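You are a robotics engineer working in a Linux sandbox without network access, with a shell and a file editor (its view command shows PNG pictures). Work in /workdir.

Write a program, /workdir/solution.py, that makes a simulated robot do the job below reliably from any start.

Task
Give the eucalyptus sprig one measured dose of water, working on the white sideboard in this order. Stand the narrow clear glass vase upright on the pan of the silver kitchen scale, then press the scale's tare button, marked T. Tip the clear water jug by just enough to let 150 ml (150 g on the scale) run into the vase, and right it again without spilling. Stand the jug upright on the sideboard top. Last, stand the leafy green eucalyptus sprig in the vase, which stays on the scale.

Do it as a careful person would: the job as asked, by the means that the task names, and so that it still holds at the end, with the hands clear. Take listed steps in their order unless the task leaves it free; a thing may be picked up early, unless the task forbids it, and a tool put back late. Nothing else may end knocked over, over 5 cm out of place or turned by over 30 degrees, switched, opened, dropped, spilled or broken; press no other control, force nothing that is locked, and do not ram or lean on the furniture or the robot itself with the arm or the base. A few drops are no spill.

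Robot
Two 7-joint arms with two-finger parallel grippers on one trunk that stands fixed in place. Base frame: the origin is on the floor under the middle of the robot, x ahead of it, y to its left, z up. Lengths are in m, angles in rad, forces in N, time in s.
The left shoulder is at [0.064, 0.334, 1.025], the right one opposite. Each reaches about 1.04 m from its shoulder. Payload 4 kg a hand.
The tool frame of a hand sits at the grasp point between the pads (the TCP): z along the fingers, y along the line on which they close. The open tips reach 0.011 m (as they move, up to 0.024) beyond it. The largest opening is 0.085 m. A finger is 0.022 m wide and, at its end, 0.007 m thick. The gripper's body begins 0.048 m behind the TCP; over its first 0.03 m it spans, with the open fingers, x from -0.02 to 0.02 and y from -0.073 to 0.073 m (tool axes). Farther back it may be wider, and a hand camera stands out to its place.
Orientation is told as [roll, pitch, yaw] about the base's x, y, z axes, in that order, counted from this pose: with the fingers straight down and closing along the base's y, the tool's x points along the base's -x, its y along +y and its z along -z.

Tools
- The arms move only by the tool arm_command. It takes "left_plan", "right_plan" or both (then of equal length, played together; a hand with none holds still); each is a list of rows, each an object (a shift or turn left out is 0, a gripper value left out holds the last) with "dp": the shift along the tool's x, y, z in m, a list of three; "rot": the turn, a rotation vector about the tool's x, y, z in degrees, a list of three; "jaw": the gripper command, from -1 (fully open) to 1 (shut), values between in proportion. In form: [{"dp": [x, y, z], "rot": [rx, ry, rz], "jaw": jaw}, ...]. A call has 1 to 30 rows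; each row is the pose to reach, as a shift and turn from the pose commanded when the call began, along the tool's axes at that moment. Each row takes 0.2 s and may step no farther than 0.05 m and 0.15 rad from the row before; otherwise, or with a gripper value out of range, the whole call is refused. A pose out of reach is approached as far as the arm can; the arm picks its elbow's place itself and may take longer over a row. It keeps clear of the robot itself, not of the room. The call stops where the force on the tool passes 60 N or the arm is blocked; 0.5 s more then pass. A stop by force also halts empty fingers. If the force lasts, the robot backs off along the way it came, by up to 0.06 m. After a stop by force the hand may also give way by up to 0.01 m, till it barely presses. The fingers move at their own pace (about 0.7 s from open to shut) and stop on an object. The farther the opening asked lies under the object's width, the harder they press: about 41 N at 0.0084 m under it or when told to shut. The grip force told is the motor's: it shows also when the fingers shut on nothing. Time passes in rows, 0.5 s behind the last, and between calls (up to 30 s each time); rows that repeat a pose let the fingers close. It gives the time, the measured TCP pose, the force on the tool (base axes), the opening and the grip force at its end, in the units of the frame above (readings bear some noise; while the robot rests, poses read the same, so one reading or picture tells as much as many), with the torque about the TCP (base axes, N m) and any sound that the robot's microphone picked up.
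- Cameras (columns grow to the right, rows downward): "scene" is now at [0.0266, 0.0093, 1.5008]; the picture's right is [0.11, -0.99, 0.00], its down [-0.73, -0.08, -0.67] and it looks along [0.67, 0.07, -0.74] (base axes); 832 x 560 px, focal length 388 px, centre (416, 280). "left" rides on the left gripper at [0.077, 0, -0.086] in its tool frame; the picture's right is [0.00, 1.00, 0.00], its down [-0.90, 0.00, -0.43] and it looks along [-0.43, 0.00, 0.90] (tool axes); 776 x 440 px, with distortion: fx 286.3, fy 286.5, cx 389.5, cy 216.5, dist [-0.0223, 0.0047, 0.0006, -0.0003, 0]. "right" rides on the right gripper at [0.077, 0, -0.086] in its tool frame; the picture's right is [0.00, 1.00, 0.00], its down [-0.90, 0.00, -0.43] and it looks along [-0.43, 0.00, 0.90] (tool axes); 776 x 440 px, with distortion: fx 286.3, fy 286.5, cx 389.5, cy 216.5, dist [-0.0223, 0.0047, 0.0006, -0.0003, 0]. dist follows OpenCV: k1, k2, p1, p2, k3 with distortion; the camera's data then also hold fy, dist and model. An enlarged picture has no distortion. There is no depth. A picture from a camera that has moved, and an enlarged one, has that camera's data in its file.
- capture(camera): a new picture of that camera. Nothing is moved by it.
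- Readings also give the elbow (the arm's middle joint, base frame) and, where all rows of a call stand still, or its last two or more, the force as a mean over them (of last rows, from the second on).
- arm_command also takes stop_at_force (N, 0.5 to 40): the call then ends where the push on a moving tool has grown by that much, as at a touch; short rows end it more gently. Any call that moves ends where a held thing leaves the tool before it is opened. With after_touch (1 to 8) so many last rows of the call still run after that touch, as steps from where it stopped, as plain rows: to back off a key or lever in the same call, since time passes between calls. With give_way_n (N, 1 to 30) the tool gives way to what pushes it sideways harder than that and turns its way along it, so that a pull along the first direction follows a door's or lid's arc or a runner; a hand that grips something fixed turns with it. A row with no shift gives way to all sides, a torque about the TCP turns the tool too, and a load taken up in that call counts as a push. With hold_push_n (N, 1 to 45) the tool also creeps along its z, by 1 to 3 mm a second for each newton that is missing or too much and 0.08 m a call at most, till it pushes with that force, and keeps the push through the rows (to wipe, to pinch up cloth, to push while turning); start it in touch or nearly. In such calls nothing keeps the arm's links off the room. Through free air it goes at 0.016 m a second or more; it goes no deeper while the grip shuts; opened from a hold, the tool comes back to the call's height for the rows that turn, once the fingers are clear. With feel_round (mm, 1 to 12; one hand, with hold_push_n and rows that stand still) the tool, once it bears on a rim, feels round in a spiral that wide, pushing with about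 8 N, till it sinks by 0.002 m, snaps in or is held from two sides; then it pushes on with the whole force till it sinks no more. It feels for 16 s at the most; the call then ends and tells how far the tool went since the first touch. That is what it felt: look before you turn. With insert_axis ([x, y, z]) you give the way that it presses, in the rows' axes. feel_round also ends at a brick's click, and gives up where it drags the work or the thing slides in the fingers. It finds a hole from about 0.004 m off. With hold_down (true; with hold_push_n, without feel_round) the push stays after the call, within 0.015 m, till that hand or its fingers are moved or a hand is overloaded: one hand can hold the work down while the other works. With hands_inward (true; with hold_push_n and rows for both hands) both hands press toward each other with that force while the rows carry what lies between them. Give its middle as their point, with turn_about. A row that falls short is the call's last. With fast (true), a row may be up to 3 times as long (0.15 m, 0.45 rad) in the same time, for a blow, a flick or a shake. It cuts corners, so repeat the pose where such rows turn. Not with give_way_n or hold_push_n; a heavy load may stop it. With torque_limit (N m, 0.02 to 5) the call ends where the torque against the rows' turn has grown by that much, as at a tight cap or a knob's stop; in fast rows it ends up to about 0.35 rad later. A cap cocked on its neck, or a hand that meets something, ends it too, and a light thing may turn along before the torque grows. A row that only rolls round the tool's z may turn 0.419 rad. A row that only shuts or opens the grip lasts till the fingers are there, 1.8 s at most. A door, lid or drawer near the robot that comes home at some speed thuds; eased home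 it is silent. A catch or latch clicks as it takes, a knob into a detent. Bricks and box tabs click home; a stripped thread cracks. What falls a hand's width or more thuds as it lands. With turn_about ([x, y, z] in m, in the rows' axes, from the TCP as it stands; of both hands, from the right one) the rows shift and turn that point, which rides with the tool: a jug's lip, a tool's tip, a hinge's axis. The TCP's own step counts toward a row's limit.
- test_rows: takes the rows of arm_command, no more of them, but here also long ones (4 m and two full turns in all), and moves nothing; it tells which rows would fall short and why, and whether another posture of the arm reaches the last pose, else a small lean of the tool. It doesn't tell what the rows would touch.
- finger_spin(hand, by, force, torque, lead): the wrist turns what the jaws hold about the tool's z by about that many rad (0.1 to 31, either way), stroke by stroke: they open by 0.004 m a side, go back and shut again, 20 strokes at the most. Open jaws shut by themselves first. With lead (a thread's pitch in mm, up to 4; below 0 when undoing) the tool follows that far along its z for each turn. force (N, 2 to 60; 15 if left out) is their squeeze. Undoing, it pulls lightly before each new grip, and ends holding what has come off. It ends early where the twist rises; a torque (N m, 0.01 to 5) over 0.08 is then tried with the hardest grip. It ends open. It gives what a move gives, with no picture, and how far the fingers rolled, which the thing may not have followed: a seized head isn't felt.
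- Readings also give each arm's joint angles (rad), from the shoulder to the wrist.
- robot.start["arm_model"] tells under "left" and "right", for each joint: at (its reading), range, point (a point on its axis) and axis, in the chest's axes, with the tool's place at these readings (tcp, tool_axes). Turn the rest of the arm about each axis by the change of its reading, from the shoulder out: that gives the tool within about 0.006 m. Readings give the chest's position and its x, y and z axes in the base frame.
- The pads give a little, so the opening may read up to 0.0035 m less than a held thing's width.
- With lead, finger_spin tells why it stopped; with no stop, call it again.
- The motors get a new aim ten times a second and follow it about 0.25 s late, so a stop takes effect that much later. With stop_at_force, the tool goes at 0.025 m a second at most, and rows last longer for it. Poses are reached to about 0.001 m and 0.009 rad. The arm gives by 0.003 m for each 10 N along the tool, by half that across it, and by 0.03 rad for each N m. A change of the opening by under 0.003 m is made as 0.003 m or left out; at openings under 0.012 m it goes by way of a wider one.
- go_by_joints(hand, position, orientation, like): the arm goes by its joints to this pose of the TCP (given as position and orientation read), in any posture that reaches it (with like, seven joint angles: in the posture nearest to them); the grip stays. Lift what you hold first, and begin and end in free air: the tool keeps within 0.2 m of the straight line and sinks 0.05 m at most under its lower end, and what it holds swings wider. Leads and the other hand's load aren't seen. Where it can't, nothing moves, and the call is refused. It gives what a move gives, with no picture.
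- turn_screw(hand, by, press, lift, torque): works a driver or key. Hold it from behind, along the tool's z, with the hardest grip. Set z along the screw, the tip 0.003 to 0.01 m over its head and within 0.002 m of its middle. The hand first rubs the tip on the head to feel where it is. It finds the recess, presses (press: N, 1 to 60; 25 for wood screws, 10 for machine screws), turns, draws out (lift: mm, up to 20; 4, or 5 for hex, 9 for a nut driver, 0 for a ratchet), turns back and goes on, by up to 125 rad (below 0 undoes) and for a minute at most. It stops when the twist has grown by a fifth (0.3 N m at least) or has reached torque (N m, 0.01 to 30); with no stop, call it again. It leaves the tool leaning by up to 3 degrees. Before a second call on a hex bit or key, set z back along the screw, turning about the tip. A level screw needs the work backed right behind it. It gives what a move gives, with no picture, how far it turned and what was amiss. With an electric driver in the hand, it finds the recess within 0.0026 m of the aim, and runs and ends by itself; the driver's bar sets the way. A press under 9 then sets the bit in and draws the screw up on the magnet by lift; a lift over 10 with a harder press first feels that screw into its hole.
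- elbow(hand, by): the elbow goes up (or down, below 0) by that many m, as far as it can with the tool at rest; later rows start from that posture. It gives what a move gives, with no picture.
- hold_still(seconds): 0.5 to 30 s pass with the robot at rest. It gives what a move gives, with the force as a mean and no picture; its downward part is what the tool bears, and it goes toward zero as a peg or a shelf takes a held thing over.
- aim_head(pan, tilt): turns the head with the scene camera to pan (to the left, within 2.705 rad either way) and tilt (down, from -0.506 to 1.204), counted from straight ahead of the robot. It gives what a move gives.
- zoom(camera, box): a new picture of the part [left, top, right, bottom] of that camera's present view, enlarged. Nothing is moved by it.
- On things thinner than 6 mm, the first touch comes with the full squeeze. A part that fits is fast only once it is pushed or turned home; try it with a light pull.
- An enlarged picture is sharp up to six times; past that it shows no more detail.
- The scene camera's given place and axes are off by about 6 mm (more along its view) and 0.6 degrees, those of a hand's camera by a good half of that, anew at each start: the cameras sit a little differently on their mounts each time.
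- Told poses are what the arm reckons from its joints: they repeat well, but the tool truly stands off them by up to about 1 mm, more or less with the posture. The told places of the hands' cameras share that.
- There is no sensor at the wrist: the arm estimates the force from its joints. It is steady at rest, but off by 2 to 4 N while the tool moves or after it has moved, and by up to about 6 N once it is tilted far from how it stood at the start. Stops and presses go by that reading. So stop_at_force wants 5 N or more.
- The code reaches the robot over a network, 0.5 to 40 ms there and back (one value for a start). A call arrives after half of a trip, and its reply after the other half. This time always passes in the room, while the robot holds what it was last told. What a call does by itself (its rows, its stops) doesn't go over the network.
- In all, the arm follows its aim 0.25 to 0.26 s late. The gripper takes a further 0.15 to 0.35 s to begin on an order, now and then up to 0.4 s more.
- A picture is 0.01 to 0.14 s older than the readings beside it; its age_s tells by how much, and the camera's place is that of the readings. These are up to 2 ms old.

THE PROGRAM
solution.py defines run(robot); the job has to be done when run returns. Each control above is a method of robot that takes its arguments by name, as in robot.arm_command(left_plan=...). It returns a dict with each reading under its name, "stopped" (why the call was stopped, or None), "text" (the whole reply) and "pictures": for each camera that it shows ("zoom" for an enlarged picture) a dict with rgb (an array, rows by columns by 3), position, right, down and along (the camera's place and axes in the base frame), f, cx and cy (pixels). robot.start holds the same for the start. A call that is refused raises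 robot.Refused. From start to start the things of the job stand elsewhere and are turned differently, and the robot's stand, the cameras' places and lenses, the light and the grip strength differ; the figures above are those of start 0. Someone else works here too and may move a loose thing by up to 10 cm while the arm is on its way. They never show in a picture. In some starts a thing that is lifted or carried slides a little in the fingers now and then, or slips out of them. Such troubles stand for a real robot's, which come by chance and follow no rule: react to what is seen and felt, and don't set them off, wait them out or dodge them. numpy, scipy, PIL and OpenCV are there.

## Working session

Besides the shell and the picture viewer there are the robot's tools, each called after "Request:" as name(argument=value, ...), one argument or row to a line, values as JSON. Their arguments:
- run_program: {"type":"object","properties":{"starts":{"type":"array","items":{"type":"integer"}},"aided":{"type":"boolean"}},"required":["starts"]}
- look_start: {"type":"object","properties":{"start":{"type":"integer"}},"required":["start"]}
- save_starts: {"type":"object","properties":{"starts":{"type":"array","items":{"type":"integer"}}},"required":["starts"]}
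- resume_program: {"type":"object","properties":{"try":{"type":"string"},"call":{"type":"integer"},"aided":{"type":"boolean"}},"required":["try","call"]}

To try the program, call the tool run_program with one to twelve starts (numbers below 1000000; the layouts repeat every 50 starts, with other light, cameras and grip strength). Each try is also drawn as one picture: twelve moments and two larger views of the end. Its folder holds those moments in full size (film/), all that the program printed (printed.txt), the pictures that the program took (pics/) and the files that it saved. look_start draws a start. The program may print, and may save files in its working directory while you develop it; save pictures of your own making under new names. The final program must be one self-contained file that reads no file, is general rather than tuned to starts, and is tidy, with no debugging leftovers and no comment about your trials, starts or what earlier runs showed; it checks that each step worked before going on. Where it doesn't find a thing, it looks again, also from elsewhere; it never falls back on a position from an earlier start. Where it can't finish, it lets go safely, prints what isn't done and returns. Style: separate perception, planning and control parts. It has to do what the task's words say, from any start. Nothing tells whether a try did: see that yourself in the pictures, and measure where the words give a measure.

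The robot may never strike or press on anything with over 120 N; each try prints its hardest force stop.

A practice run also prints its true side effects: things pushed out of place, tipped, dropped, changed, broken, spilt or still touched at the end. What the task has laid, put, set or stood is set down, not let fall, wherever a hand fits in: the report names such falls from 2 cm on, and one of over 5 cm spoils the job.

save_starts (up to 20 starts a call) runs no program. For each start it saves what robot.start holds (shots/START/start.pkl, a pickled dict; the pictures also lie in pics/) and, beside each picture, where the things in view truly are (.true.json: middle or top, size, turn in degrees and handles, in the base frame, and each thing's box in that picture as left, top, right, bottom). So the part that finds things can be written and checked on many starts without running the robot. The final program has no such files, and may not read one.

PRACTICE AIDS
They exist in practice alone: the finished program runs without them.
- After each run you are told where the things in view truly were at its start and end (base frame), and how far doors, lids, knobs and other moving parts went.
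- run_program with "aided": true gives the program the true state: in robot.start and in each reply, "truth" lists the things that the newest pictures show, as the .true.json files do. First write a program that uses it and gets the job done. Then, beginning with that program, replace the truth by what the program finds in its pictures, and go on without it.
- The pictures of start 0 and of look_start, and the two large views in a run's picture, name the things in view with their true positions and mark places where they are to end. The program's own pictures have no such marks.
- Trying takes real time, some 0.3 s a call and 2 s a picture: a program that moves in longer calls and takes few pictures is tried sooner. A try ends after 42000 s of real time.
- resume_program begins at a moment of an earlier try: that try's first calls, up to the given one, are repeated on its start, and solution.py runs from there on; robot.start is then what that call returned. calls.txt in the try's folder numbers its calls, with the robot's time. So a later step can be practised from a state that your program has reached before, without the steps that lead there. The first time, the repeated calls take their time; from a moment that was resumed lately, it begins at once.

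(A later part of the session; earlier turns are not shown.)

```bash
cd /workdir && cat src/0_head.py src/5_job.py
```

```text
"""Give a eucalyptus sprig one measured dose of water.

The right hand stands the vase on the scale, presses the tare button and then holds
its camera where it sees the display, the vase and the jug's lip. The left hand turns
the jug's handle to where it can be held, pours by the display, stands the jug down
and stands the sprig in the vase.

Parts: the things, geometry, perception, planning, control, the job.
Poses are 4 x 4 matrices in the base frame; lengths are in m, angles in degrees
(joint angles in rad).
"""
import contextlib
import itertools
import warnings
from dataclasses import dataclass, replace

import cv2
import numpy as np
from scipy.spatial import KDTree
from scipy.spatial.transform import Rotation

# ======================================================================================
# The things
# ======================================================================================

DOSE = 150                      # g of water
TOP = 0.82                      # height of the sideboard top
DEPTH = 0.44                    # from the wall to its front edge
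AHEAD = np.array([0.78, 0.03, TOP])     # where the head looks first
NEAREST_THING = 0.56            # x that the hands stay short of till the top has been seen

# Vase: origin under the middle of its foot.
VASE_HEIGHT = 0.16
VASE_RIM = 0.0417               # radius of the middle of the rim
VASE_FLOOR = 0.013              # thickness of its bottom
VASE_HOLD = 0.085               # height at which the fingers take it

# Scale: origin in the middle of the pan, x away from the display.
PAN = TOP + 0.018
BUTTON = np.array([-0.104, -0.055, 0.003])
BUTTON_RADIUS = 0.009
DISPLAY = np.array([-0.104, 0.0, 0.0])
DISPLAY_SIZE = np.array([0.024, 0.06, 0.0])
SCALE_MIDDLE = np.array([-0.018, 0.0, 0.0])
SCALE_SIZE = np.array([0.22, 0.17, 0.0])

# Jug: origin under the middle of its foot, x toward the handle.
JUG_HEIGHT = 0.21
JUG_RIM = 0.0485
JUG_BELLY = 0.06
JUG_FOOT = 0.05
JUG_WEIGHT = 15.0               # N, well filled
JUG_CENTRE = np.array([0.01, 0.0, 0.085])
LIP = np.array([-0.0615, 0.0, JUG_HEIGHT])
SPOUT_SPREAD = 24.0             # the angle round the rim over which the spout fades out
HANDLE = np.array([0.105, 0.0, 0.134])
GRAMS_PER_DEGREE = 23.0         # water that one more degree of tilt lets out
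SPOUT_FLOW = 0.0365             # g/s for each (g of water above the lip) ** 1.5

# Sprig, as it lies: x toward the tip, origin under the pair of leaves that the fingers take.
# Both leaves of that pair stand high off the top, so that they sit deep between the pads.
SPRIG_LEVEL = TOP + 0.007
SPRIG_GRAMS = 8
LEAF_HEIGHT = 0.014
LEAF_SPACING = 0.024
STEM = np.array([[-223, 19, -3], [-161, 6, -3], [-136, 2, -3]]) / 1000     # its bare part
LEAVES = np.array([                                                         # their outline
    [-126, 20, 0], [-134, -14, 0], [-120, -29, 0], [-96, -28, 0], [-73, -27, 0], [-49, -25, 0],
    [-26, -23, 0], [-2, -19, 0], [19, -14, 0], [42, -9, 0], [50, 8, 0], [42, 20, 0], [19, 18, 0],
    [-1, 19, 0], [-24, 19, 0], [-47, 19, 0], [-69, 22, 0], [-91, 25, 0], [-114, 28, 0],
    [-126, 20, 0]]) / 1000


class Trouble(Exception):
    """A step did not work out."""


# ======================================================================================
# Geometry
# ======================================================================================

X, Y, Z = np.eye(3)
inverse = np.linalg.inv


def make_pose(origin=(0, 0, 0), turn=(0, 0, 0)):
    """Pose, or stack of poses, from an origin and a rotation vector."""
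    origin, turn = np.broadcast_arrays(np.asarray(origin, float), np.asarray(turn, float))
    pose = np.zeros(origin.shape[:-1] + (4, 4))
    rotation = Rotation.from_rotvec(np.radians(turn).reshape(-1, 3)).as_matrix()
    pose[..., :3, :3] = rotation.reshape(origin.shape + (3,))
    pose[..., :3, 3] = origin
    pose[..., 3, 3] = 1
    return pose


def turn_about(point, turn):
    """The motion that turns about a point."""
    return make_pose(point, turn) @ make_pose(-np.asarray(point))


def moved(pose, shift):
    """The pose, shifted along the base's axes."""
    return make_pose(shift) @ pose


def backed(tool, distance):
    """The tool pose, drawn back along its fingers."""
    return tool @ make_pose(-distance * Z)


def tool_pose(point, heading, pitch):
    """Fingers at a point, with a heading and a downward pitch; the camera is on top."""
    return (make_pose(point, heading * Z) @ make_pose(turn=(90 + pitch) * Y)
            @ make_pose(turn=180 * Z))


def place(pose, points):
    """Where a point, or an array of points, of a posed thing lies."""
    points = np.asarray(points, float)
    placed = np.atleast_2d(points) @ np.swapaxes(pose[..., :3, :3], -1, -2)
    placed = placed + pose[..., None, :3, 3]
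    return placed if points.ndim > 1 else placed[..., 0, :]


def origin_of(pose):
    return pose[..., :3, 3]


def turn_of(pose):
    return np.degrees(Rotation.from_matrix(pose[..., :3, :3]).as_rotvec())


def heading_of(vector):
    return np.degrees(np.arctan2(vector[1], vector[0]))


def yaw_of(pose):
    return wrapped(heading_of(pose[:3, 1]) - 90)


def tilt_of(pose):
    return np.degrees(np.arccos(np.clip(pose[2, 2], -1, 1)))


def toward(heading):
    """Level unit vector, or vectors, of a heading."""
    angle = np.radians(heading)
    return np.stack([np.cos(angle), np.sin(angle), 0 * angle], -1)


def wrapped(angle):
    return (angle + 180) % 360 - 180


def length(vector):
    return np.linalg.norm(vector, axis=-1)


def gap(first, second):
    """Distance and angle between two poses."""
    change = inverse(first) @ second
    return length(origin_of(change)), length(turn_of(change))


def near(first, second, distance, angle):
    apart, turned = gap(first, second)
    return apart < distance and turned < angle


def blend(first, second, shares):
    """Poses at these shares of the straight way between two poses."""
    shares = np.asarray(shares, float)[:, None]
    turns = make_pose(turn=shares * turn_of(inverse(first) @ second))
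    return moved(first @ turns, shares * (origin_of(second) - origin_of(first)))


def lattice(*axes):
    """Every combination of the values given for each axis, one to a row."""
    return np.stack(np.meshgrid(*axes, indexing="ij"), -1).reshape(-1, len(axes)).astype(float)


class Sight:
    """Keeps the world up to date with the head's camera and those of the hands."""

    def __init__(self, robot, left, right):
        robot.aim_head(pan=0.05, tilt=0.68)
        self.head = Camera(robot, "scene", robot.capture(camera="scene")["pictures"]["scene"])
        self.left, self.right = left.camera, right.camera
        self.world = World(NEAREST_THING, {})

    def cameras(self, first):
        return dict.fromkeys([first, self.head, self.right, self.left])

    def survey(self):
        """Find everything anew. The arms must be at rest, with the fingers open."""
        world = self.world
        for camera in (self.left, self.right):
            tool, camera.correction = camera.hand.pose, np.zeros(3)
            view = camera.look(place(tool, box(-0.008 * Z, (0.022, 0.1, 0.04))), 0.012)
            camera.correction = find_pads(view, tool)
        overview = self.head.look(box(AHEAD + 0.05 * Z, (0.3, 1.0, 0.1)), 0)
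        world.wall = find_wall(overview)
        offsets = []
        for shape, camera in ((SCALE, self.right), (VASE, self.right), (JUG, self.left),
                              (SPRIG, self.left)):
            world.poses[shape] = self.search(shape, overview)
            rough = self.glance(shape, self.head, 0.04)
            self.locate(shape, camera)
            if rough is not None:
                offsets.append(place(world[shape], shape.mark) - place(rough, shape.mark))
        self.head.correction += np.mean(offsets, 0) @ self.head.pose[:3, :3]
        top = box((world.wall - DEPTH / 2) * X + TOP * Z, (DEPTH - 0.02, 1.4, 0))
        views = [camera.look(place(camera.pose, [0.6 * Z]), 1) for camera in self.cameras(self.head)]
        points = find_clutter(views, top)
        known = np.vstack([place(world[SPRIG], LEAVES), origin_of(world[VASE]),
                           origin_of(world[JUG]), place(world[SCALE], DISPLAY)])
        world.clutter = KDTree(points[KDTree(known[:, :2]).query(points[:, :2])[0] > 0.075])

    def search(self, shape, overview):
        """Look for a thing all over the top; failing that, part by part and from elsewhere."""
        middle = (self.world.wall - DEPTH / 2 - 0.03) * X + shape.level * Z
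        found = shape.find(overview, box(middle, (DEPTH, 1.3, 0)))
        for camera, y in itertools.product(self.cameras(self.head), (0.0, 0.35, -0.35)):
            if found is None:
                part = box(middle + y * Y, (DEPTH, 0.5, 0))
                view = camera.look(part + shape.mark[2] * Z, 0.05)
                found = view and shape.find(view, part)
        if found is None:
            raise Trouble(f"the {shape.name} is nowhere to be seen")
        return found

    def glance(self, shape, camera, reach):
        """The thing's pose if this camera sees it within reach of where it was, else None."""
        pose = self.world[shape]
        sight_line = origin_of(camera.pose) - place(pose, shape.mark)
        if sight_line[2] < 0.2 * length(sight_line):
            return None
        view = camera.look(place(pose, shape.bounds), reach)
        middle = place(pose, shape.mark) * (X + Y) + shape.level * Z
        if shape is not SCALE and self.world.gap_to_scale(middle[None])[0] == 0:
            middle += (PAN - TOP) * Z
        found = view and shape.find(view, box(middle, 2 * reach * (X + Y)))
        if found is None:
            return None
        most_of_it = place(found, 0.75 * shape.bounds + 0.25 * shape.mark)
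        return found if view.shows(view.project(most_of_it)).all() else None

    def locate(self, shape, camera):
        """Find a thing again; if it is not where it was, go on till two looks agree."""
        for _ in range(6):
            for camera, reach in itertools.product(self.cameras(camera), (0.03, 0.14)):
                found = self.glance(shape, camera, reach)
                if found is not None:
                    break
            else:
                break
            before, self.world.poses[shape] = self.world[shape], found
            if near(before, found, 0.003, 3):
                return
        raise Trouble(f"the {shape.name} is not to be seen where it was")

    def unmoved(self, shape, camera):
        """Whether some camera shows the thing still where it was."""
        looks = (self.glance(shape, eye, 0.02) for eye in self.cameras(camera))
        return any(pose is not None and near(pose, self.world[shape], 0.01, 7) for pose in looks)

    def refresh(self, shape):
        """Follow a thing if it has been moved; an arm may well hide it."""
        if not self.unmoved(shape, self.head):
            with contextlib.suppress(Trouble):
                self.locate(shape, self.head)

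    def check_grip(self, hand):
        """See how the hand's load sits in its fingers now; tell its pose, or None if unseen."""
        shape, guess = hand.load, hand.pose @ hand.grip
        for camera in (self.right, self.head):
            view = camera.look(place(guess, shape.held_bounds), 0.05)
            found = view and shape.find_held(view, guess)
            if found is not None:
                hand.grip = inverse(hand.pose) @ found
                return found
        return None

    def held(self, hand):
        """The pose of the hand's load, which has to be in sight."""
        found = self.check_grip(hand)
        if found is None:
            raise Trouble(f"the {hand.load.name} is not to be seen in the hand")
        return found

    def weight(self):
        """The grams on the scale's display, or None."""
        for camera in (self.right, self.head):
            scale = self.world[SCALE]
            view = camera.look(place(scale, SCALE.bounds), 0.02)
            grams = view and read_display(view, scale)
            if grams is not None:
                return grams
        return None


# ======================================================================================
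# The job
# ======================================================================================

LIFT = 0.04                     # takes a thing's foot over the scale
STOP_TIME = 0.7                 # s for which the water runs on after the last reading
CLOSE_ENOUGH = 3                # g
TOO_MUCH = 10                   # g


class Job:
    def __init__(self, robot):
        self.robot, self.readings = robot, dict(robot.start)
        self.left, self.right = (Hand(robot, side, self.readings) for side in ("left", "right"))
        self.sight = Sight(robot, self.left, self.right)
        self.world = self.sight.world
        self.pour_yaw = None    # of the jug, while it is lifted for pouring
        self.water = 0          # g in the vase, as last read

    # ---- Moves that the steps share

    def space(self, hand, without=None):
        other = self.right if hand is self.left else self.left
        return self.world.space(other.balls(), without or hand.load)

    def best(self, hand, plans, opening, touched=None):
        return hand.arm.choose(plans, hand.posture, self.space(hand, touched), hand_balls(opening))

    def choose(self, hand, plans, opening, touched=None):
        plan = self.best(hand, plans, opening, touched)
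        if plan is None:
            raise Trouble(f"the {hand.side} arm cannot get at its work")
        return plan

    def park(self, hand):
        hand.swing(REST, self.space(hand))
        hand.set_opening(WIDE)

    def put_back(self, hand):
        """Take the load back to where it was picked up."""
        plan, _ = hand.errand
        if not near(hand.pose, plan["grip"], 0.15, 5):
            hand.swing(plan.posture, self.space(hand), hand.load_balls())
        hand.move(moved(plan["grip"], LIFT * Z), speed=0.08)
        hand.feel(plan["grip"])

    def let_go(self, hand):
        """Set down what the hand holds, open it and draw it back."""
        hand.wait(1.0)
        if hand.holds() and hand.load is JUG and self.pour_yaw is not None:
            self.stand_jug()
            return
        if hand.holds() and hand.load in (VASE, SPRIG):
            self.put_back(hand)
        self.release(hand, backed(hand.pose, 0.07))

    def clear_hands(self):
        for hand in (self.left, self.right):
            if hand.errand:
                self.let_go(hand)
        for hand in (self.left, self.right):
            self.park(hand)

    def look_round(self):
        self.clear_hands()
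        self.sight.survey()

    def approach(self, hand, shape, plans, opening):
        """Bring the fingers up to a thing, following it if it is moved; tell the plan."""
        hand.set_opening(opening)
        hand_hides_it = False
        for _ in range(5):
            plan, assumed = self.choose(hand, plans(), opening, shape), self.world[shape]
            hand.swing(plan.posture, self.space(hand))
            self.sight.locate(shape, hand.camera)
            if near(assumed, self.world[shape], 0.015, 5):
                plan = plan.following(self.world[shape] @ inverse(assumed))
                hand.errand = plan, opening
                hand.move(plan["before"], speed=0.1)
                if hand_hides_it or self.sight.unmoved(shape, hand.camera):
                    return plan
                hand.move(plan["hover"], speed=0.1)
                hand_hides_it = self.sight.unmoved(shape, hand.camera)
        raise Trouble(f"the {shape.name} does not stay in one place")

    def take(self, hand, shape, plans, opening, widths, closed=0.0):
        """Grip a thing, and check that the fingers stop between the two widths."""
        plan = self.approach(hand, shape, plans, opening)
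        if hand.feel(plan["grip"], force=10) and not near(hand.pose, plan["grip"], 0.004, 2):
            raise Trouble(f"the fingers met something on their way round the {shape.name}")
        hand.set_opening(closed)
        if not (hand.holds() and widths[0] < hand.opening < widths[1]):
            raise Trouble(f"the fingers missed the {shape.name}")
        hand.load, hand.grip = shape, inverse(hand.pose) @ self.world[shape]
        return plan

    def release(self, hand, *away):
        """Open the fingers as wide as they came, and leave by these poses."""
        if hand.load:
            self.world.poses[hand.load] = hand.pose @ hand.grip
        hand.set_opening(hand.errand[1])
        hand.load = hand.errand = self.pour_yaw = None
        hand.move(*away, speed=0.08)

    def carry(self, hand, pose):
        """Take the hand's load to a pose, round whatever stands in the way."""
        balls = np.vstack([hand_balls(hand.opening), hand.load_balls()])
        hand.move(*self.space(hand).way(hand.pose, pose @ inverse(hand.grip), balls),
                  speed=0.08, turn_speed=15)

    def watch(self):
        """Hold the right hand's camera where it sees the display and the vase's mouth."""
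        self.right.set_opening(WIDE)
        plan = self.choose(self.right, watch_plans(self.world), WIDE)
        self.right.swing(plan.posture, self.space(self.right))
        self.check_vase()

    def check_vase(self):
        self.sight.locate(SCALE, self.right.camera)
        self.sight.locate(VASE, self.right.camera)
        if not self.world.vase_on_pan():
            raise Trouble("the vase does not stand on the pan")

    def steady_weight(self):
        """The display's reading once it has settled."""
        last = None
        for _ in range(8):
            self.right.wait(0.8)
            grams = self.sight.weight()
            if None not in (grams, last) and abs(grams - last) <= 1:
                return (grams + last) / 2
            last = grams
        raise Trouble("the display cannot be read")

    # ---- The vase and the tare

    def stand_vase(self):
        hand = self.right
        if self.world.vase_on_pan():
            return
        plan = self.take(hand, VASE, lambda: vase_plans(self.world), WIDE, (0.06, 0.08))
        hand.move(moved(hand.pose, LIFT * Z), speed=0.06)
        self.sight.refresh(SCALE)
        vase = plan["down"] @ hand.grip
        vase = make_pose(self.world.pan_spot(), yaw_of(vase) * Z)
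        self.carry(hand, moved(vase, (TOP + LIFT - PAN) * Z))
        hand.lower(LIFT)
        self.release(hand, backed(hand.pose, 0.07), moved(backed(hand.pose, 0.13), 0.05 * Z))
        self.check_vase()

    def tare(self):
        hand = self.right
        for force in (7, 12, 22, 40):
            plan = self.approach(hand, SCALE, lambda: tare_plans(self.world), 0)
            hand.move(plan["over"], speed=0.1)
            hand.feel(moved(plan["press"], -(0.006 + 0.0004 * force) * Z), force=force, speed=0.01)
            hand.move(plan["over"], plan["hover"], speed=0.1)
            hand.errand = None
            if abs(self.steady_weight()) <= 1.5:
                return
        raise Trouble("the display does not go to zero")

    # ---- The jug

    def ready_jug(self):
        """Turn the jug, and slide it nearer if need be, till the arm can lift it and pour."""
        hand, world = self.left, self.world

        def pour_cost(jug):
            plan = self.best(hand, pour_plans(world, jug), HANDLE_OPENING, JUG)
            return plan.cost if plan else np.inf

        for _ in range(7):
            self.sight.locate(JUG, hand.camera)
            spot = np.minimum(origin_of(world[JUG]), (LIFTING_X, np.inf, np.inf))
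            costs = {yaw: pour_cost(make_pose(spot, yaw * Z))
                     + abs(wrapped(yaw - yaw_of(world[JUG]))) / 60 for yaw in (70, 85, 100, 115)}
            wanted = min(costs, key=costs.get)
            if pour_cost(world[JUG]) < costs[wanted] + 1.5:
                return
            if (world[JUG][0, 3] > LIFTING_X + 0.035
                    and self.best(hand, slide_plans(world), HANDLE_OPENING, JUG)):
                self.slide_jug()
            else:
                self.turn_jug(wanted)
        raise Trouble("the jug does not get to where it can be lifted")

    def turn_jug(self, yaw):
        hand = self.left
        plan = self.take(hand, JUG, lambda: turn_plans(self.world, yaw), RIM_OPENING, (0.002, 0.016))
        hand.move(*moved(np.array([plan["grip"], plan["half"], plan["turned"]]), 0.002 * Z),
                  speed=0.05, turn_speed=20)
        self.release(hand, backed(hand.pose, 0.09))

    def slide_jug(self):
        hand = self.left
        plan = self.take(hand, JUG, lambda: slide_plans(self.world), HANDLE_OPENING, (0.011, 0.026))
        hand.move(*moved(np.array([plan["grip"], plan["slid"]]), 0.002 * Z), speed=0.05)
        poses = handle_poses(hand.pose)
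        self.release(hand, poses["before"], poses["hover"])

    def lift_jug(self):
        hand, world = self.left, self.world
        plan = self.take(hand, JUG, lambda: pour_plans(world, world[JUG]), HANDLE_OPENING,
                         (0.011, 0.021))
        self.pour_yaw = yaw_of(plan["upright"] @ inverse(holding(np.eye(4), SAG)))
        hand.move(holding(moved(world[JUG], 0.012 * Z), 0.6 * SAG), plan["lifted"],
                  speed=0.03, turn_speed=10)
        hand.grip = inverse(holding(np.eye(4), SAG))
        self.sight.held(hand)
        hand.move(moved(world[JUG], 0.055 * Z) @ inverse(hand.grip), speed=0.05, turn_speed=10)

    def tip_to(self, tilt):
        """Bring the jug to this tilt, with its lip where it belongs."""
        hand = self.left
        hand.move(pouring(self.world, self.pour_yaw, tilt) @ inverse(hand.grip),
                  speed=0.06, turn_speed=12)

    def tip_by(self, angle, shift=(0, 0, 0)):
        """Turn the jug about its lip at once."""
        hand = self.left
        jug = hand.pose @ hand.grip
        goal = moved(jug @ turn_about(LIP, -angle * Y), shift) @ inverse(hand.grip)
        rows = int(abs(angle) / 3.5) + 1
        if hand.play(inverse(hand.pose) @ blend(hand.pose, goal, np.arange(1, rows + 1) / rows)):
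            raise Trouble("the hand was stopped while pouring")

    def let_water_run(self):
        """Tip the jug by what the display shows, till the dose is all but full."""
        hand, history = self.left, []
        for _ in range(120):
            grams = self.sight.weight()
            if grams is None:
                return
            history.append((self.readings["time"], grams))
            (then, earlier), (now, _) = history[-2:][0], history[-1]
            flow = (grams - earlier) / max(now - then, 0.1)
            if DOSE - grams <= max(flow, 0) * STOP_TIME or grams < earlier - 5:
                return
            step = tilt_step(DOSE - grams, flow)
            if flow > 1 and DOSE - grams < 20 and step > -0.5:
                hand.wait(0.5)
                continue
            jug = self.sight.held(hand)
            if tipping_of(jug) > LAST_TILT + 5:
                raise Trouble("the jug is empty")
            astray = (place(pouring(self.world, self.pour_yaw, tipping_of(jug)), LIP)
                      - place(jug, LIP))
            self.tip_by(step, np.clip(astray, -0.01, 0.01) * (length(astray) > 0.004))

    def pour(self):
        self.park(self.right)
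        self.ready_jug()
        self.watch()
        self.water = self.steady_weight()
        if self.water >= DOSE - CLOSE_ENOUGH:
            return
        self.lift_jug()
        self.check_vase()
        self.carry(self.left, pouring(self.world, self.pour_yaw, 0))
        for tilt in (22, 38, 48, POURING_TILT):
            self.sight.held(self.left)
            self.tip_to(tilt)
        for _ in range(5):
            try:
                self.let_water_run()
            finally:
                self.tip_by(-6)
            self.water = self.steady_weight()
            if self.water >= DOSE - CLOSE_ENOUGH:
                return
        raise Trouble("the dose does not get full")

    def stand_jug(self):
        hand, world = self.left, self.world
        if hand.load is not JUG:
            return
        for tilt in (POURING_TILT - 5, 35, 18, 0):
            if tipping_of(hand.pose @ hand.grip) > tilt + 5:
                self.sight.check_grip(hand)
                self.tip_to(tilt)
        self.sight.check_grip(hand)
        self.sight.refresh(SPRIG)
        plan = self.choose(hand, jug_rest_plans(world, hand.pose), HANDLE_OPENING)
        jug = plan["down"] @ inverse(holding(np.eye(4), SAG))
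        self.carry(hand, moved(jug, 0.05 * Z))
        self.sight.check_grip(hand)
        hand.move(moved(jug, 0.015 * Z) @ inverse(hand.grip), speed=0.04, turn_speed=10)
        hand.lower(0.04)
        level = moved(jug @ POURING_GRIP, origin_of(hand.pose) - place(jug, HANDLE))
        poses = handle_poses(level)
        hand.move(blend(hand.pose, level, [0.7])[0], turn_speed=10)
        hand.grip = inverse(hand.pose) @ jug
        self.release(hand, level, poses["before"], poses["hover"])
        self.sight.locate(JUG, hand.camera)

    # ---- The sprig

    def stand_sprig(self):
        hand, world = self.left, self.world
        self.watch()
        self.water = self.steady_weight()
        plan = self.take(hand, SPRIG, lambda: sprig_plans(world), SPRIG_OPENING,
                         (SPRIG_PINCH, 0.048), closed=SPRIG_PINCH)
        hand.move(plan["lifted"], speed=0.08)
        plan = self.choose(hand, insert_plans(world, hand.grip), SPRIG_OPENING)
        hand.swing(plan.posture, self.space(hand), hand.load_balls())
        over, down = plan["over"] @ hand.grip, plan["down"] @ hand.grip
        self.sight.held(hand)
        hand.move(over @ inverse(hand.grip), speed=0.05)
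        self.sight.held(hand)
        hand.feel(down @ inverse(hand.grip), force=7)
        if hand.holds() and not near(hand.pose @ hand.grip, down, 0.02, 10):
            hand.move(over @ inverse(hand.grip), speed=0.05)
            raise Trouble("the sprig met something on its way into the vase")
        self.release(hand, moved(hand.pose, origin_of(plan["clear"]) - origin_of(plan["down"])))
        if self.steady_weight() < self.water + SPRIG_GRAMS / 2:
            raise Trouble("the scale does not bear the sprig")

    # ---- The whole

    def attempt(self, step, tries=5):
        """Do a step; after trouble, let go, look round and begin it anew. Tell if it worked."""
        for again in range(tries):
            try:
                if again:
                    self.look_round()
                    self.stand_vase()
                step()
                return True
            except (Trouble, self.robot.Refused) as trouble:
                print(f"Trouble: {trouble}")
        return False

    def do(self):
        """Do the steps in their order, as far as they work; tell what is left undone."""
        steps = {"find the things": self.look_round,
                 "stand the vase on the scale": self.stand_vase,
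                 "press the tare button": self.tare,
                 f"pour {DOSE} g of water": self.pour,
                 "stand the jug on the sideboard": self.stand_jug,
                 "stand the sprig in the vase": self.stand_sprig}
        undone = list(itertools.dropwhile(lambda name: self.attempt(steps[name]), steps))
        if self.water > DOSE + TOO_MUCH:
            undone.append(f"stop the water at {DOSE} g")
        if not any(self.attempt(self.clear_hands, tries=1) for _ in range(3)):
            undone.append("take the hands away")
        return undone


def run(robot):
    job = Job(robot)
    undone = job.do()
    print(f"The vase holds {job.water:.0f} g of water.")
    print(f"Not done: {'; '.join(undone)}." if undone else "The job is done.")
```

```bash
cd /workdir && cat src/2_arm.py src/3_plans.py src/4_hand.py
```

```text
# ======================================================================================
# Planning: the arm
# ======================================================================================

REST = np.array([-0.35, -0.3, 0.0, 1.9, 0.0, 0.7, 0.0])    # clear of the head camera's view
SHOULDER_STRENGTH = 34.0        # N m; under more, the arm sinks
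WRIST_BACK = 0.31               # from the TCP to the wrist joint
WRIST_REACH = (0.265, 0.727)    # from the shoulder
WIDE = 0.085                    # the largest opening
POURING_GRIP = tool_pose(HANDLE, -90, 0)    # in the jug's frame


def hand_balls(opening):
    """Balls (x, y, z, radius) in the tool frame that cover fingers, camera and wrist."""
    half = opening / 2
    side = [(0, half + 0.004, 0.005, 0.012), (0, half + 0.012, -0.025, 0.016),
            (0, 0.036 + 0.4 * half, -0.06, 0.022), (0.055, 0.025, -0.15, 0.025)]
    middle = [(0, 0, -0.105, 0.043), (0.085, 0, -0.105, 0.03), (0, 0, -0.16, 0.047),
              (0, 0, -0.23, 0.047), (0, 0, -WRIST_BACK, 0.065)]
    return np.array(side + [(x, -y, z, r) for x, y, z, r in side] + middle)


@dataclass
class Space:
    """What the arm has to keep off."""
    wall: float
    posts: list = ()            # x, y, radius and height of each
    balls: list = ()            # x, y, z and radius of each
    clutter: KDTree = None
    top: float = TOP

    def clearance(self, points, radii):
        """Least gap between each set of balls and anything in the way."""
        gaps = np.minimum(points[..., 2] - self.top, self.wall - points[..., 0])
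        for x, y, radius, height in self.posts:
            beside = length(points[..., :2] - (x, y)) - radius
            above = points[..., 2] - height
            corner = np.hypot(np.maximum(beside, 0), np.maximum(above, 0))
            gaps = np.minimum(gaps, corner + np.minimum(np.maximum(beside, above), 0))
        for ball in self.balls:
            gaps = np.minimum(gaps, length(points - ball[:3]) - ball[3])
        gaps = gaps - radii
        if self.clutter is not None:    # its map errs on the large side, so it counts less
            apart = self.clutter.query(points, distance_upper_bound=0.13)[0]
            gaps = np.minimum(gaps, (apart - radii) / 2 + 0.024)
        return gaps.min(-1)

    def way(self, start, goal, balls):
        """Tool poses from start to goal; they bend toward the robot where that gives room."""
        def worth(bend):
            poses = [start, *moved(blend(start, goal, (0.15, 0.85)), -bend * X), goal]
            passed = np.vstack([blend(first, second, np.linspace(0.2, 0.8, 5))
                                for first, second in zip(poses, poses[1:])])
            room = self.clearance(place(passed, balls[:, :3]), balls[:, 3]).min()
            return min(room, 0.04) - 0.1 * bend, poses[1:]
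        return max(map(worth, np.arange(0, 0.09, 0.02)), key=lambda pair: pair[0])[1]


@dataclass
class Plan:
    """Tool poses to pass, by name and in order, and the posture in which to begin."""
    poses: dict
    cost: float = 0.0
    loaded: tuple = ()          # names of the poses in which the hand bears the jug
    posture: np.ndarray = None

    def __getitem__(self, name):
        return self.poses[name]

    def following(self, motion):
        return replace(self, poses={name: motion @ pose for name, pose in self.poses.items()})


class Arm:
    """Kinematics of one arm; every method works on a stack of postures."""

    def __init__(self, start, side):
        model = start["arm_model"][side]
        chest = make_pose(start["chest position"])
        chest[:3, :3] = np.transpose(start["chest axes"])
        self.at = np.array(model["at"])
        self.low, self.high = np.transpose(model["range"])
        self.points = place(chest, model["point"])
        self.axes = np.array(model["axis"]) @ chest[:3, :3].T
        self.axes /= length(self.axes)[:, None]
        tool = make_pose(model["tcp"])
        tool[:3, :3] = np.transpose(model["tool_axes"])
        self.tool = make_pose(origin_of(chest @ tool), turn_of(chest @ tool))
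        self.shoulder = self.points[1]
        self.seeds = np.array([
            [0.3 * swing, 0.7, swing, 1.5, twist, bend, roll] for swing, twist, bend, roll
            in itertools.product(np.linspace(-1.5, 1.5, 9), (-1.6, 0, 1.6), (-1, 1), (-1.5, 1.5))])

    def forward(self, postures):
        """Tool poses, and a point on and the direction of each joint's axis."""
        frame, points, axes = np.tile(np.eye(4), (len(postures), 1, 1)), [], []
        for point, axis, angle in zip(self.points, self.axes, (postures - self.at).T):
            points.append(place(frame, point))
            axes.append(frame[:, :3, :3] @ axis)
            frame = frame @ turn_about(point, np.degrees(angle)[:, None] * axis)
        return frame @ self.tool, np.stack(points, 1), np.stack(axes, 1)

    def solve(self, postures, targets, rounds):
        """Take postures to the target poses by the least joint motion; tell which arrive."""
        for _ in range(rounds):
            tools, points, axes = self.forward(postures)
            error = np.hstack([origin_of(targets) - origin_of(tools),
                               0.3 * np.radians(turn_of(targets @ inverse(tools)))])
            effect = np.dstack([np.cross(axes, origin_of(tools)[:, None] - points), 0.3 * axes])
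            damped = effect.transpose(0, 2, 1) @ effect + 2e-4 * np.eye(6)
            step = (effect @ np.linalg.solve(damped, error[..., None]))[..., 0]
            postures = postures + step / np.maximum(1, np.abs(step).max(1)[:, None] / 0.4)
        return postures, length(error) < 0.003

    def shoulder_torque(self, postures):
        """Gravity's torque on the shoulder while the hand holds the jug for pouring."""
        tools, points, axes = self.forward(postures)
        shoulder, elbow, wrist = points[:, 1], points[:, 3], points[:, 5]
        load = place(inverse(POURING_GRIP), JUG_CENTRE)
        moment = (19.4 * (elbow - shoulder) + 29.3 * (wrist - shoulder) + 3.15 * tools[:, :3, 2]
                  + JUG_WEIGHT * (place(tools, load) - shoulder))
        return np.abs((np.cross(moment, Z) * axes[:, 1]).sum(1))

    def clearance(self, postures, space, balls=None):
        """Least gap to anything in the way: of the links, and of the hand's balls if given."""
        tools, points, _ = self.forward(postures)
        elbow, wrist = points[:, 3], points[:, 5]
        links = np.stack([elbow, (elbow + wrist) / 2, wrist], 1)
        trunk = np.hypot(links[..., 0], links[..., 1]).min(1) - 0.2
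        gaps = np.minimum(space.clearance(links, 0.07), trunk)
        if balls is None:
            return gaps
        return np.minimum(gaps, space.clearance(place(tools, balls[:, :3]), balls[:, 3]))

    def strain(self, postures, space):
        """Cost of postures near a joint's end, near things or with a low elbow."""
        spare = np.minimum(postures - self.low, self.high - postures).min(1)
        room = self.clearance(postures, space)
        cost = (8 * np.maximum(0.3 - spare, 0) + 40 * np.maximum(0.05 - room, 0)
                + 3 * np.maximum(postures[:, 1] - 1.3, 0))
        return np.where((spare > 0.04) & (room > 0.01), cost, np.inf)

    def choose(self, plans, now, space, balls):
        """The best of the plans that the arm can follow, with its posture; None if none."""
        ranked, things = [], replace(space, top=-np.inf)    # the plans mind the top themselves
        for plan in plans:
            poses = np.array(list(plan.poses.values()))
            reach = length(origin_of(backed(poses, WRIST_BACK)) - self.shoulder)
            room = things.clearance(place(poses, balls[:, :3]), balls[:, 3]).min()
            if WRIST_REACH[0] < reach.min() and reach.max() < WRIST_REACH[1] and room > 0:
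                ranked.append(replace(plan, cost=plan.cost + 100 * max(0.03 - room, 0)))
        ranked.sort(key=lambda plan: plan.cost)
        for first in range(0, min(len(ranked), 48), 12):
            best = self._best_followed(ranked[first:first + 12], now, space)
            if best:
                return best
        return None

    def _best_followed(self, plans, now, space):
        seeds = np.vstack([self.seeds, now])
        owner = np.repeat(np.arange(len(plans)), len(seeds))
        names = list(plans[0].poses)
        begins, arrived = self.solve(np.tile(seeds, (len(plans), 1)),
                                     np.array([plan[names[0]] for plan in plans])[owner], 25)
        begins = np.radians(wrapped(np.degrees(begins)))
        usable = np.flatnonzero(arrived & np.isfinite(self.strain(begins, space)))
        if not len(usable):
            return None
        kinds = np.column_stack([owner, np.round(begins / 0.25)])[usable]
        usable = usable[np.unique(kinds, axis=0, return_index=True)[1]]
        owner, begins = owner[usable], begins[usable]
        postures, strain, torque = begins, self.strain(begins, space), np.zeros(len(begins))
        for before, name in zip(names, names[1:]):
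            way = np.array([blend(plan[before], plan[name], (0.25, 0.5, 0.75, 1))
                            for plan in plans])
            for targets in way[owner].transpose(1, 0, 2, 3):
                postures, arrived = self.solve(postures, targets, 4)
                strain = np.maximum(strain, np.where(arrived, self.strain(postures, space), np.inf))
            if name in plans[0].loaded:
                torque = np.maximum(torque, self.shoulder_torque(postures))
        cost = (np.array([plan.cost for plan in plans])[owner] + strain
                + 0.15 * np.abs(begins - now).sum(1) + 0.1 * np.abs(postures - begins).sum(1)
                + 0.6 * np.maximum(torque - (SHOULDER_STRENGTH - 4), 0))
        cost[torque > SHOULDER_STRENGTH] = np.inf
        best = np.argmin(cost)
        if not np.isfinite(cost[best]):
            return None
        return replace(plans[owner[best]], posture=begins[best], cost=cost[best])

    def route(self, start, goal, space, balls):
        """Postures that lead from start to goal through free air, in short swings."""
        def room(first, second):
            return self.clearance(np.linspace(first, second, 30), space, balls).min()

        wanted = min(0.04, self.clearance(np.array([start, goal]), space, balls).min() - 0.004)
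        if room(start, goal) >= wanted:
            return self._swings(start, goal)
        chance = np.random.default_rng(0)
        vias = start + chance.uniform(size=(300, 7)) * (goal - start)
        vias[:, :4] += chance.uniform(size=(300, 1)) * (REST[:4] - vias[:, :4])
        vias = np.clip(vias + chance.normal(0, 0.2, vias.shape), self.low + 0.1, self.high - 0.1)
        for via in vias[np.argsort(length(vias - start) + length(vias - goal))]:
            if room(start, via) >= wanted and room(via, goal) >= wanted:
                return self._swings(start, via) + self._swings(via, goal)
        raise Trouble("there is no free way for the arm")

    def _swings(self, start, goal):
        """Split a swing till the tool keeps close to a straight line in each part."""
        way = origin_of(self.forward(np.linspace(start, goal, 12))[0])
        bulge = length(way - np.linspace(way[0], way[-1], 12)).max()
        if bulge < 0.12 and way[:, 2].min() > min(way[0, 2], way[-1, 2]) - 0.025:
            return [goal]
        middle = (start + goal) / 2
        return self._swings(start, middle) + self._swings(middle, goal)


# ======================================================================================
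# Planning: the steps
# ======================================================================================

HANDLE_OPENING = 0.043          # lets one finger pass between the handle and the jug
RIM_OPENING = 0.034
SPRIG_OPENING = 0.064
SPRIG_PINCH = 0.034             # just under the width of the leaves, for a gentle grip
HANDY_YAW = 95.0                # of the jug: its handle points to the robot's left
SAG = 16.0                      # by which the upright jug hangs forward in the fingers
POURING_TILT = 55.0             # from here on the lip is over the vase
LAST_TILT = 92.0
# The lip's way: the jug's tilt, and how far the lip is before and over the vase's mouth.
LIP_WAY = np.array([[0, 0.085, 0.09], [25, 0.065, 0.07], [42, 0.045, 0.045],
                    [POURING_TILT, 0.016, 0.026], [68, 0.012, 0.02]])
LIFTING_X = 0.8                 # farther out than this the filled jug is heavy for the arm
BULK = {                        # balls (x, y, z, radius) that stand for a carried thing
    VASE: lattice([0], [0], (0.05, 0.09, 0.13), [0.045]),
    JUG: lattice([0], [0], (0.06, 0.11, 0.16), [0.062]),
    SPRIG: lattice(np.arange(-0.21, 0.05, 0.04), [0.005], [0], [0.025])}


@dataclass
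class World:
    """What has been seen: the wall, the things of the job and the other things."""
    wall: float
    poses: dict
    clutter: KDTree = None

    def __getitem__(self, shape):
        return self.poses[shape]

    def space(self, balls, without=None):
        posts = {VASE: [(0, VASE_RIM + 0.002, VASE_HEIGHT)],
                 JUG: [(0, JUG_BELLY + 0.002, JUG_HEIGHT), (HANDLE[0] - 0.01, 0.02, 0.19)]}
        if SPRIG in self.poses and self[SPRIG][2, 3] > TOP + VASE_HEIGHT:
            posts[SPRIG] = [(0, 0.06, 0.06)]
        return Space(self.wall, [
            (*place(self[shape], out * X)[:2], radius, self[shape][2, 3] + height)
            for shape in posts if shape is not without and shape in self.poses
            for out, radius, height in posts[shape]], balls, self.clutter)

    def gap_to_scale(self, spots):
        beyond = np.abs(place(inverse(self[SCALE]), spots) - SCALE_MIDDLE) - SCALE_SIZE / 2
        return length(np.maximum(beyond[:, :2], 0))

    def room_on_top(self, spots):
        """Gap from each spot on the top to its edges and to all on it but the jug."""
        sprig = place(self[SPRIG], np.vstack([LEAVES, strokes_along(STEM, 3)]))
        return np.min([self.gap_to_scale(spots), KDTree(sprig).query(spots)[0],
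                       self.clutter.query(spots + 0.025 * Z)[0], self.wall - spots[:, 0],
                       spots[:, 0] - (self.wall - DEPTH)], axis=0)

    def pan_spot(self):
        """Where the vase is to stand: from mid-pan a little toward the arm that pours."""
        return origin_of(self[SCALE]) + (-0.013, 0.008, 0)

    def vase_on_pan(self):
        return length(origin_of(self[VASE]) - origin_of(self[SCALE])) < 0.04

    def mouth(self):
        return place(self[VASE], VASE_HEIGHT * Z)


def reach_poses(grip, short, back, up):
    """The way to a grip: from where the camera sees the thing, by a stop just short of it."""
    return {"hover": moved(backed(grip, back), up * Z), "before": backed(grip, short), "grip": grip}


def vase_plans(world):
    for first, last in lattice(range(-50, 21, 10), (-20, 0)):
        grip = tool_pose(place(world[VASE], VASE_HOLD * Z), first, 25)
        down = tool_pose(world.pan_spot() + VASE_HOLD * Z, last, 25)
< truncated lines 291-297 >
...ps = tool_pose(place(world[SCALE], BUTTON), heading, pitch)
        press = tips @ make_pose((0.009, 0, -0.024))    # the lower edge of the shut tips presses
        yield Plan({"hover": backed(press, 0.1), "before": backed(press, 0.07),
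                    "over": moved(press, 0.012 * Z), "press": press},
                   abs(heading + 10) / 30 + (60 - pitch) / 30)


def watch_plans(world):
    """Poses of the right hand that show the display between its fingers, and both rims."""
    for bearing, distance in lattice((35, 45, 55, 65), (0.19, 0.23)):
        point = world.mouth() - distance * toward(bearing) + 0.11 * Z
        heading = heading_of(place(world[SCALE], DISPLAY) - point)
        yield Plan({"watch": tool_pose(point, heading - 5, 22)},
                   abs(bearing - 45) / 15 + 10 * (0.23 - distance))


def holding(jug, sag):
    """The tool pose that holds the jug in this pose when it sags by so much."""
    return jug @ turn_about(HANDLE, sag * Y) @ POURING_GRIP


def pouring(world, yaw, tilt):
    """The jug's pose at this tilt on the lip's way."""
    before, over = (np.interp(tilt, LIP_WAY[:, 0], column) for column in LIP_WAY.T[1:])
    lip = world.mouth() + before * toward(yaw) + over * Z
    return make_pose(lip, yaw * Z) @ make_pose(turn=-tilt * Y) @ make_pose(-LIP)


def tipping_of(jug):
    """The jug's tilt toward its spout."""
    return np.degrees(np.arctan2(jug[2, 0], jug[2, 2]))


def handle_poses(grip):
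    """The way to a level grip of the handle, beginning where the camera looks down on the rim."""
    poses = reach_poses(grip, 0.045, 0.09, 0.125)
    return {**poses, "hover": poses["hover"] @ make_pose(turn=-15 * Y)}


def pour_plans(world, jug):
    if abs(wrapped(yaw_of(jug) - HANDY_YAW)) > 42:
        return
    for yaw in (85, 95, 105, 115):
        yield Plan({**handle_poses(jug @ POURING_GRIP),
                    "lifted": holding(moved(jug, 0.045 * Z), SAG),
                    "upright": holding(pouring(world, yaw, 0), SAG),
                    "tipped": holding(pouring(world, yaw, 68), SAG / 3),
                    "emptied": holding(pouring(world, yaw, LAST_TILT), 0)},
                   abs(yaw - HANDY_YAW) / 30, ("lifted", "upright", "tipped"))


def tilt_step(missing, flow):
    """How much farther to tip the jug, so that the flow dies down as the dose is reached."""
    above_lip = (max(flow, 0) / SPOUT_FLOW) ** (2 / 3)
    return float(np.clip((min(missing + 10, 36) - above_lip) / GRAMS_PER_DEGREE, -4, 1.5))


def turn_plans(world, wanted):
    """Strokes that turn the standing jug toward a yaw, pinching its rim from the side."""
    jug, space = world[JUG], world.space((), without=JUG)
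    missing = wrapped(wanted - yaw_of(jug))
    for turn in (missing, *range(-100, 101, 20)):
        left_over = abs(wrapped(missing - turn))
        shares = np.linspace(0, 1, 9)[:, None]
        handle = place(jug @ make_pose(turn=shares * turn * Z), [HANDLE])
        room = space.clearance(handle, 0.018).min()
        if abs(turn) > 110 or left_over > abs(missing) - 5 or room < 0:
            continue
        for heading, side, pitch in lattice(range(-65, 66, 5), (-90, 90), (30, 40)):
            if not 45 < abs(wrapped(heading + side - yaw_of(jug))) < 135:
                continue                                # the handle or the spout is in the way
            if abs(heading + turn) > 70:
                continue
            rim = place(jug, JUG_HEIGHT * Z) + (JUG_RIM - 0.002) * toward(heading + side)
            grip = tool_pose(rim - 0.003 * (Z + toward(heading)), heading, pitch)
            half, full = (turn_about(origin_of(jug), share * turn * Z) @ grip for share in (0.5, 1))
            yield Plan({**reach_poses(grip, 0.05, 0.09, 0.01), "half": half, "turned": full,
                        "clear": backed(full, 0.06)},
                       left_over / 8 + abs(heading + turn / 2 + 10) / 40 + (40 - pitch) / 20)


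def slide_plans(world):
    """Pulls at the handle that bring the standing jug to where the arm can lift it."""
    jug = world[JUG]
    for shift in lattice(np.arange(-0.2, -0.03, 0.02), np.arange(-0.04, 0.05, 0.02), [0]):
        passed = origin_of(jug) + np.linspace(0.3, 1, 5)[:, None] * shift
        room = world.room_on_top(passed).min() - JUG_FOOT
        for side in (180, -90, 90) if room > 0 else ():
            grip = jug @ tool_pose(HANDLE, side, 0)
            slid = moved(grip, shift)
            yield Plan({**handle_poses(grip), "slid": slid, "clear": backed(slid, 0.06)},
                       40 * abs(passed[-1, 0] - LIFTING_X + 0.01) + 10 * abs(shift[1])
                       + 100 * max(0.025 - room, 0))


def sprig_grip(sprig, lean):
    """Fingers down across the leaves, leaning by so much, their ends just over the top."""
    pair = 0 if tilt_of(sprig) < 90 else -1     # face down, the next pair of leaves stands higher
    leaves = place(sprig, pair * LEAF_SPACING * X) * (X + Y) + (TOP + LEAF_HEIGHT) * Z
    cosine, sine, _ = toward(abs(lean))
    overlap = (LEAF_HEIGHT - 0.0018 - 0.011 * sine) / cosine
    return backed(tool_pose(leaves, heading_of(sprig[:3, 0]), 90 - lean), 0.022 - overlap)


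def jug_rest_plans(world, upright):
    """Ways to stand the held jug where it leaves the hand room at the sprig."""
    balls = hand_balls(SPRIG_OPENING)
    picking = place(backed(sprig_grip(world[SPRIG], 0), 0.05), balls[:, :3])
    spots = origin_of(world[JUG]) + lattice(*[np.arange(-0.09, 0.1, 0.03)] * 2, [0])
    for spot, room in zip(spots, world.room_on_top(spots) - JUG_FOOT):
        for yaw in (60, 78, 95, 112) if room > 0.008 else ():
            jug = make_pose(spot, yaw * Z)
            free = World(world.wall, {JUG: jug}).space(()).clearance(picking, balls[:, 3])
            down = holding(jug, SAG)
            yield Plan({"upright": upright, "over": moved(down, 0.045 * Z), "down": down,
                        "clear": backed(down, 0.07)},
                       150 * max(0.03 - room, 0) + 100 * max(0.05 - free, 0) + abs(yaw - 90) / 60
                       + 5 * length(spot - origin_of(world[JUG])) + 30 * max(spot[0] - LIFTING_X, 0),
                       ("over", "down"))


def hanging(stem_end, heading, sprig):
    """The pose of the sprig, lying on the same face, held upright by a level hand."""
    held = inverse(sprig_grip(sprig, 0)) @ sprig
    pose = tool_pose((0, 0, 0), heading, 0) @ held @ make_pose(turn=-heading_of(-STEM[0]) * Z)
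    return moved(pose, stem_end - place(pose, STEM[0]))


def sprig_plans(world):
    for lean in (0, -10, 10, -18, 18, -26, 26, -35, 35):
        grip = sprig_grip(world[SPRIG], lean)
        for up in (0.13, 0.09):
            yield Plan({**reach_poses(grip, 0.05, up, 0), "lifted": backed(grip, up)},
                       abs(lean) / 12 + 20 * (0.13 - up))


def insert_plans(world, grip):
    """Ways to lower the sprig, held with this pose in the tool frame, into the vase."""
    floor = place(world[VASE], (VASE_FLOOR + 0.005) * Z)
    for heading in range(-60, 21, 10):
        over, down = (hanging(end, heading, world[SPRIG]) @ inverse(grip)
                      for end in (world.mouth() + 0.035 * Z, floor))
        yield Plan({"over": over, "down": down, "clear": moved(down, -0.1 * toward(heading))},
                   abs(heading + 20) / 30)


# ======================================================================================
# Control
# ======================================================================================

class Hand:
    """Moves one arm and its gripper. Both hands share the dict of the newest readings."""

    def __init__(self, robot, side, readings):
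        self.robot, self.side, self.readings = robot, side, readings
        self.arm = Arm(robot.start, side)
        self.camera = Camera(robot, side, robot.start["pictures"][side], self)
        self.load = None        # the shape that it holds
        self.grip = None        # that shape's pose in the tool frame
        self.errand = None      # the plan and the opening with which it last went up to a thing

    def reading(self, name):
        return np.array(self.readings[f"{self.side}_{name}"])

    @property
    def pose(self):
        turn = Rotation.from_euler("xyz", self.reading("orientation")).as_rotvec(degrees=True)
        return make_pose(self.reading("position"), turn) @ make_pose(turn=180 * Y)

    @property
    def posture(self):
        return self.reading("joint angles")

    @property
    def opening(self):
        return float(self.reading("gripper_width"))

    def play(self, steps, opening=None, **options):
        """Send rows, given as poses in the present tool frame; tell why they stopped."""
        jaw = {} if opening is None else {"jaw": float(np.clip(1 - 2 * opening / WIDE, -1, 1))}
        rows = [{"dp": origin_of(step).tolist(), "rot": turn_of(step).tolist(), **jaw}
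                for step in steps]
        self.readings.update(self.robot.arm_command(**{f"{self.side}_plan": rows}, **options))
        return self.readings["stopped"]

    def glide(self, poses, speed=0.15, turn_speed=28.0, **options):
        """Pass the poses with a soft start and end; tell why the motion stopped, if it did."""
        poses = [self.pose, *poses]
        times = [max(apart / speed, turned / turn_speed, 1e-3)
                 for apart, turned in map(gap, poses, poses[1:])]
        count = int(np.ceil(sum(times) / 0.2)) + 2
        pace = np.minimum(np.minimum(np.arange(count) + 1, count - np.arange(count)), 3)
        marks = np.interp(np.cumsum(pace) / pace.sum() * sum(times),
                          np.cumsum([0] + times), np.arange(len(poses)))
        legs = np.minimum(marks.astype(int), len(times) - 1)
        way = np.array([blend(poses[leg], poses[leg + 1], [mark - leg])[0]
                        for leg, mark in zip(legs, marks)])
        for part in np.array_split(way, -(-count // 30)):
            stopped = self.play(inverse(self.pose) @ part, **options)
            if stopped:
                return stopped
            if not near(self.pose, part[-1], 0.012, 2.5):
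                return "it fell short"
        return None

    def move(self, *poses, **options):
        """Pass the poses through free air."""
        stopped = self.glide(poses, **options)
        if stopped:
            raise Trouble(f"the {self.side} hand did not get through: {stopped}")

    def feel(self, *poses, force=8.0, speed=0.025):
        """Go slowly and stop at a touch; tell whether there was one."""
        return bool(self.glide(poses, speed=speed, stop_at_force=force))

    def lower(self, depth):
        """Go down till the load stands. A touch counts once a second try gets no farther."""
        goal = moved(self.pose, -depth * Z)
        touches = []
        while len(touches) < 2 or not near(*touches[-2:], 0.004, 2):
            if len(touches) > 5 or not self.feel(goal, force=5.5, speed=0.012):
                raise Trouble(f"the {self.load.name} found no footing")
            touches.append(self.pose)

    def holds(self):
        """Whether the fingers press on something."""
        return self.reading("gripper_force") > 10 and self.opening > 0.002

    def set_opening(self, opening):
        """Drive the fingers toward an opening; tell the one that they reach."""
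        if self.play([np.eye(4)], opening):
            self.play([np.eye(4)], opening)
        return self.opening

    def load_balls(self):
        """Balls in the tool frame that cover the load."""
        balls = BULK[self.load]
        return np.column_stack([place(self.grip, balls[:, :3]), balls[:, 3]])

    def balls(self):
        """Balls in the base frame that cover the hand and the forearm."""
        balls = hand_balls(self.opening)
        joints = self.arm.forward(self.posture[None])[1][0]
        return np.vstack([np.column_stack([place(self.pose, balls[:, :3]), balls[:, 3]]),
                          np.column_stack([np.linspace(joints[3], joints[5], 4), [0.06] * 4])])

    def swing(self, posture, space, carried=()):
        """Go by the joints to a posture, keeping the hand and the carried balls clear."""
        if np.abs(posture - self.posture).max() > 0.05:
            balls = np.vstack([hand_balls(self.opening), *carried])
            for stage in self.arm.route(self.posture, posture, space, balls):
                self._swing_to(stage, splits=3)
            self.wait(0.5)

    def _swing_to(self, posture, splits):
        tool = self.arm.forward(posture[None])[0][0] @ make_pose(turn=180 * Y)
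        with warnings.catch_warnings():
            warnings.simplefilter("ignore")     # level fingers: roll and yaw share an axis
            angles = Rotation.from_matrix(tool[:3, :3]).as_euler("xyz")
        try:
            self.readings.update(self.robot.go_by_joints(
                hand=self.side, position=origin_of(tool).tolist(),
                orientation=angles.tolist(), like=posture.tolist()))
        except self.robot.Refused:
            if not splits:
                raise
            self._swing_to((self.posture + posture) / 2, splits - 1)
            self._swing_to(posture, splits - 1)
        if self.readings["stopped"]:
            raise Trouble(f"the {self.side} arm was stopped: {self.readings['stopped']}")

    def wait(self, seconds):
        self.readings.update(self.robot.hold_still(seconds=seconds))


class Camera:
    """Takes enlarged pictures. It rides on a hand, or else stays where the picture was taken."""

    def __init__(self, robot, name, picture, hand=None):
        self.robot, self.name, self.hand = robot, name, hand
        self.focus, self.centre = picture["f"], np.array([picture["cx"], picture["cy"]])
        self.size = np.array(picture["rgb"].shape[1::-1])
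        self.mount = inverse(hand.pose if hand else np.eye(4)) @ camera_pose(picture)
        self.correction = np.zeros(3)   # of its told place, along its own axes

    @property
    def pose(self):
        return self.hand.pose @ self.mount if self.hand else self.mount

    def look(self, points, margin):
        """A view of the points and a margin round them; None if their middle is out of sight."""
        middle = points.mean(0)
        local = place(inverse(self.pose), np.vstack([middle, points]))
        pixels = self.centre + self.focus * local[:, :2] / np.maximum(local[:, 2:], 0.01)
        if not np.all((pixels[0] > 0) & (pixels[0] < self.size)):
            return None
        spare = margin * self.focus / local[0, 2]
        low, high = np.clip([pixels.min(0) - spare, pixels.max(0) + spare], 0, self.size)
        half = self.size / 2 * max(((high - low) / self.size).max(), 1 / 8)
        aim = np.clip((low + high) / 2, half, self.size - half)
        frame = np.rint([aim - half, aim + half]).astype(int).ravel().tolist()
        picture = self.robot.zoom(camera=self.name, box=frame)["pictures"]["zoom"]
        return View(picture, middle, self.correction)
```

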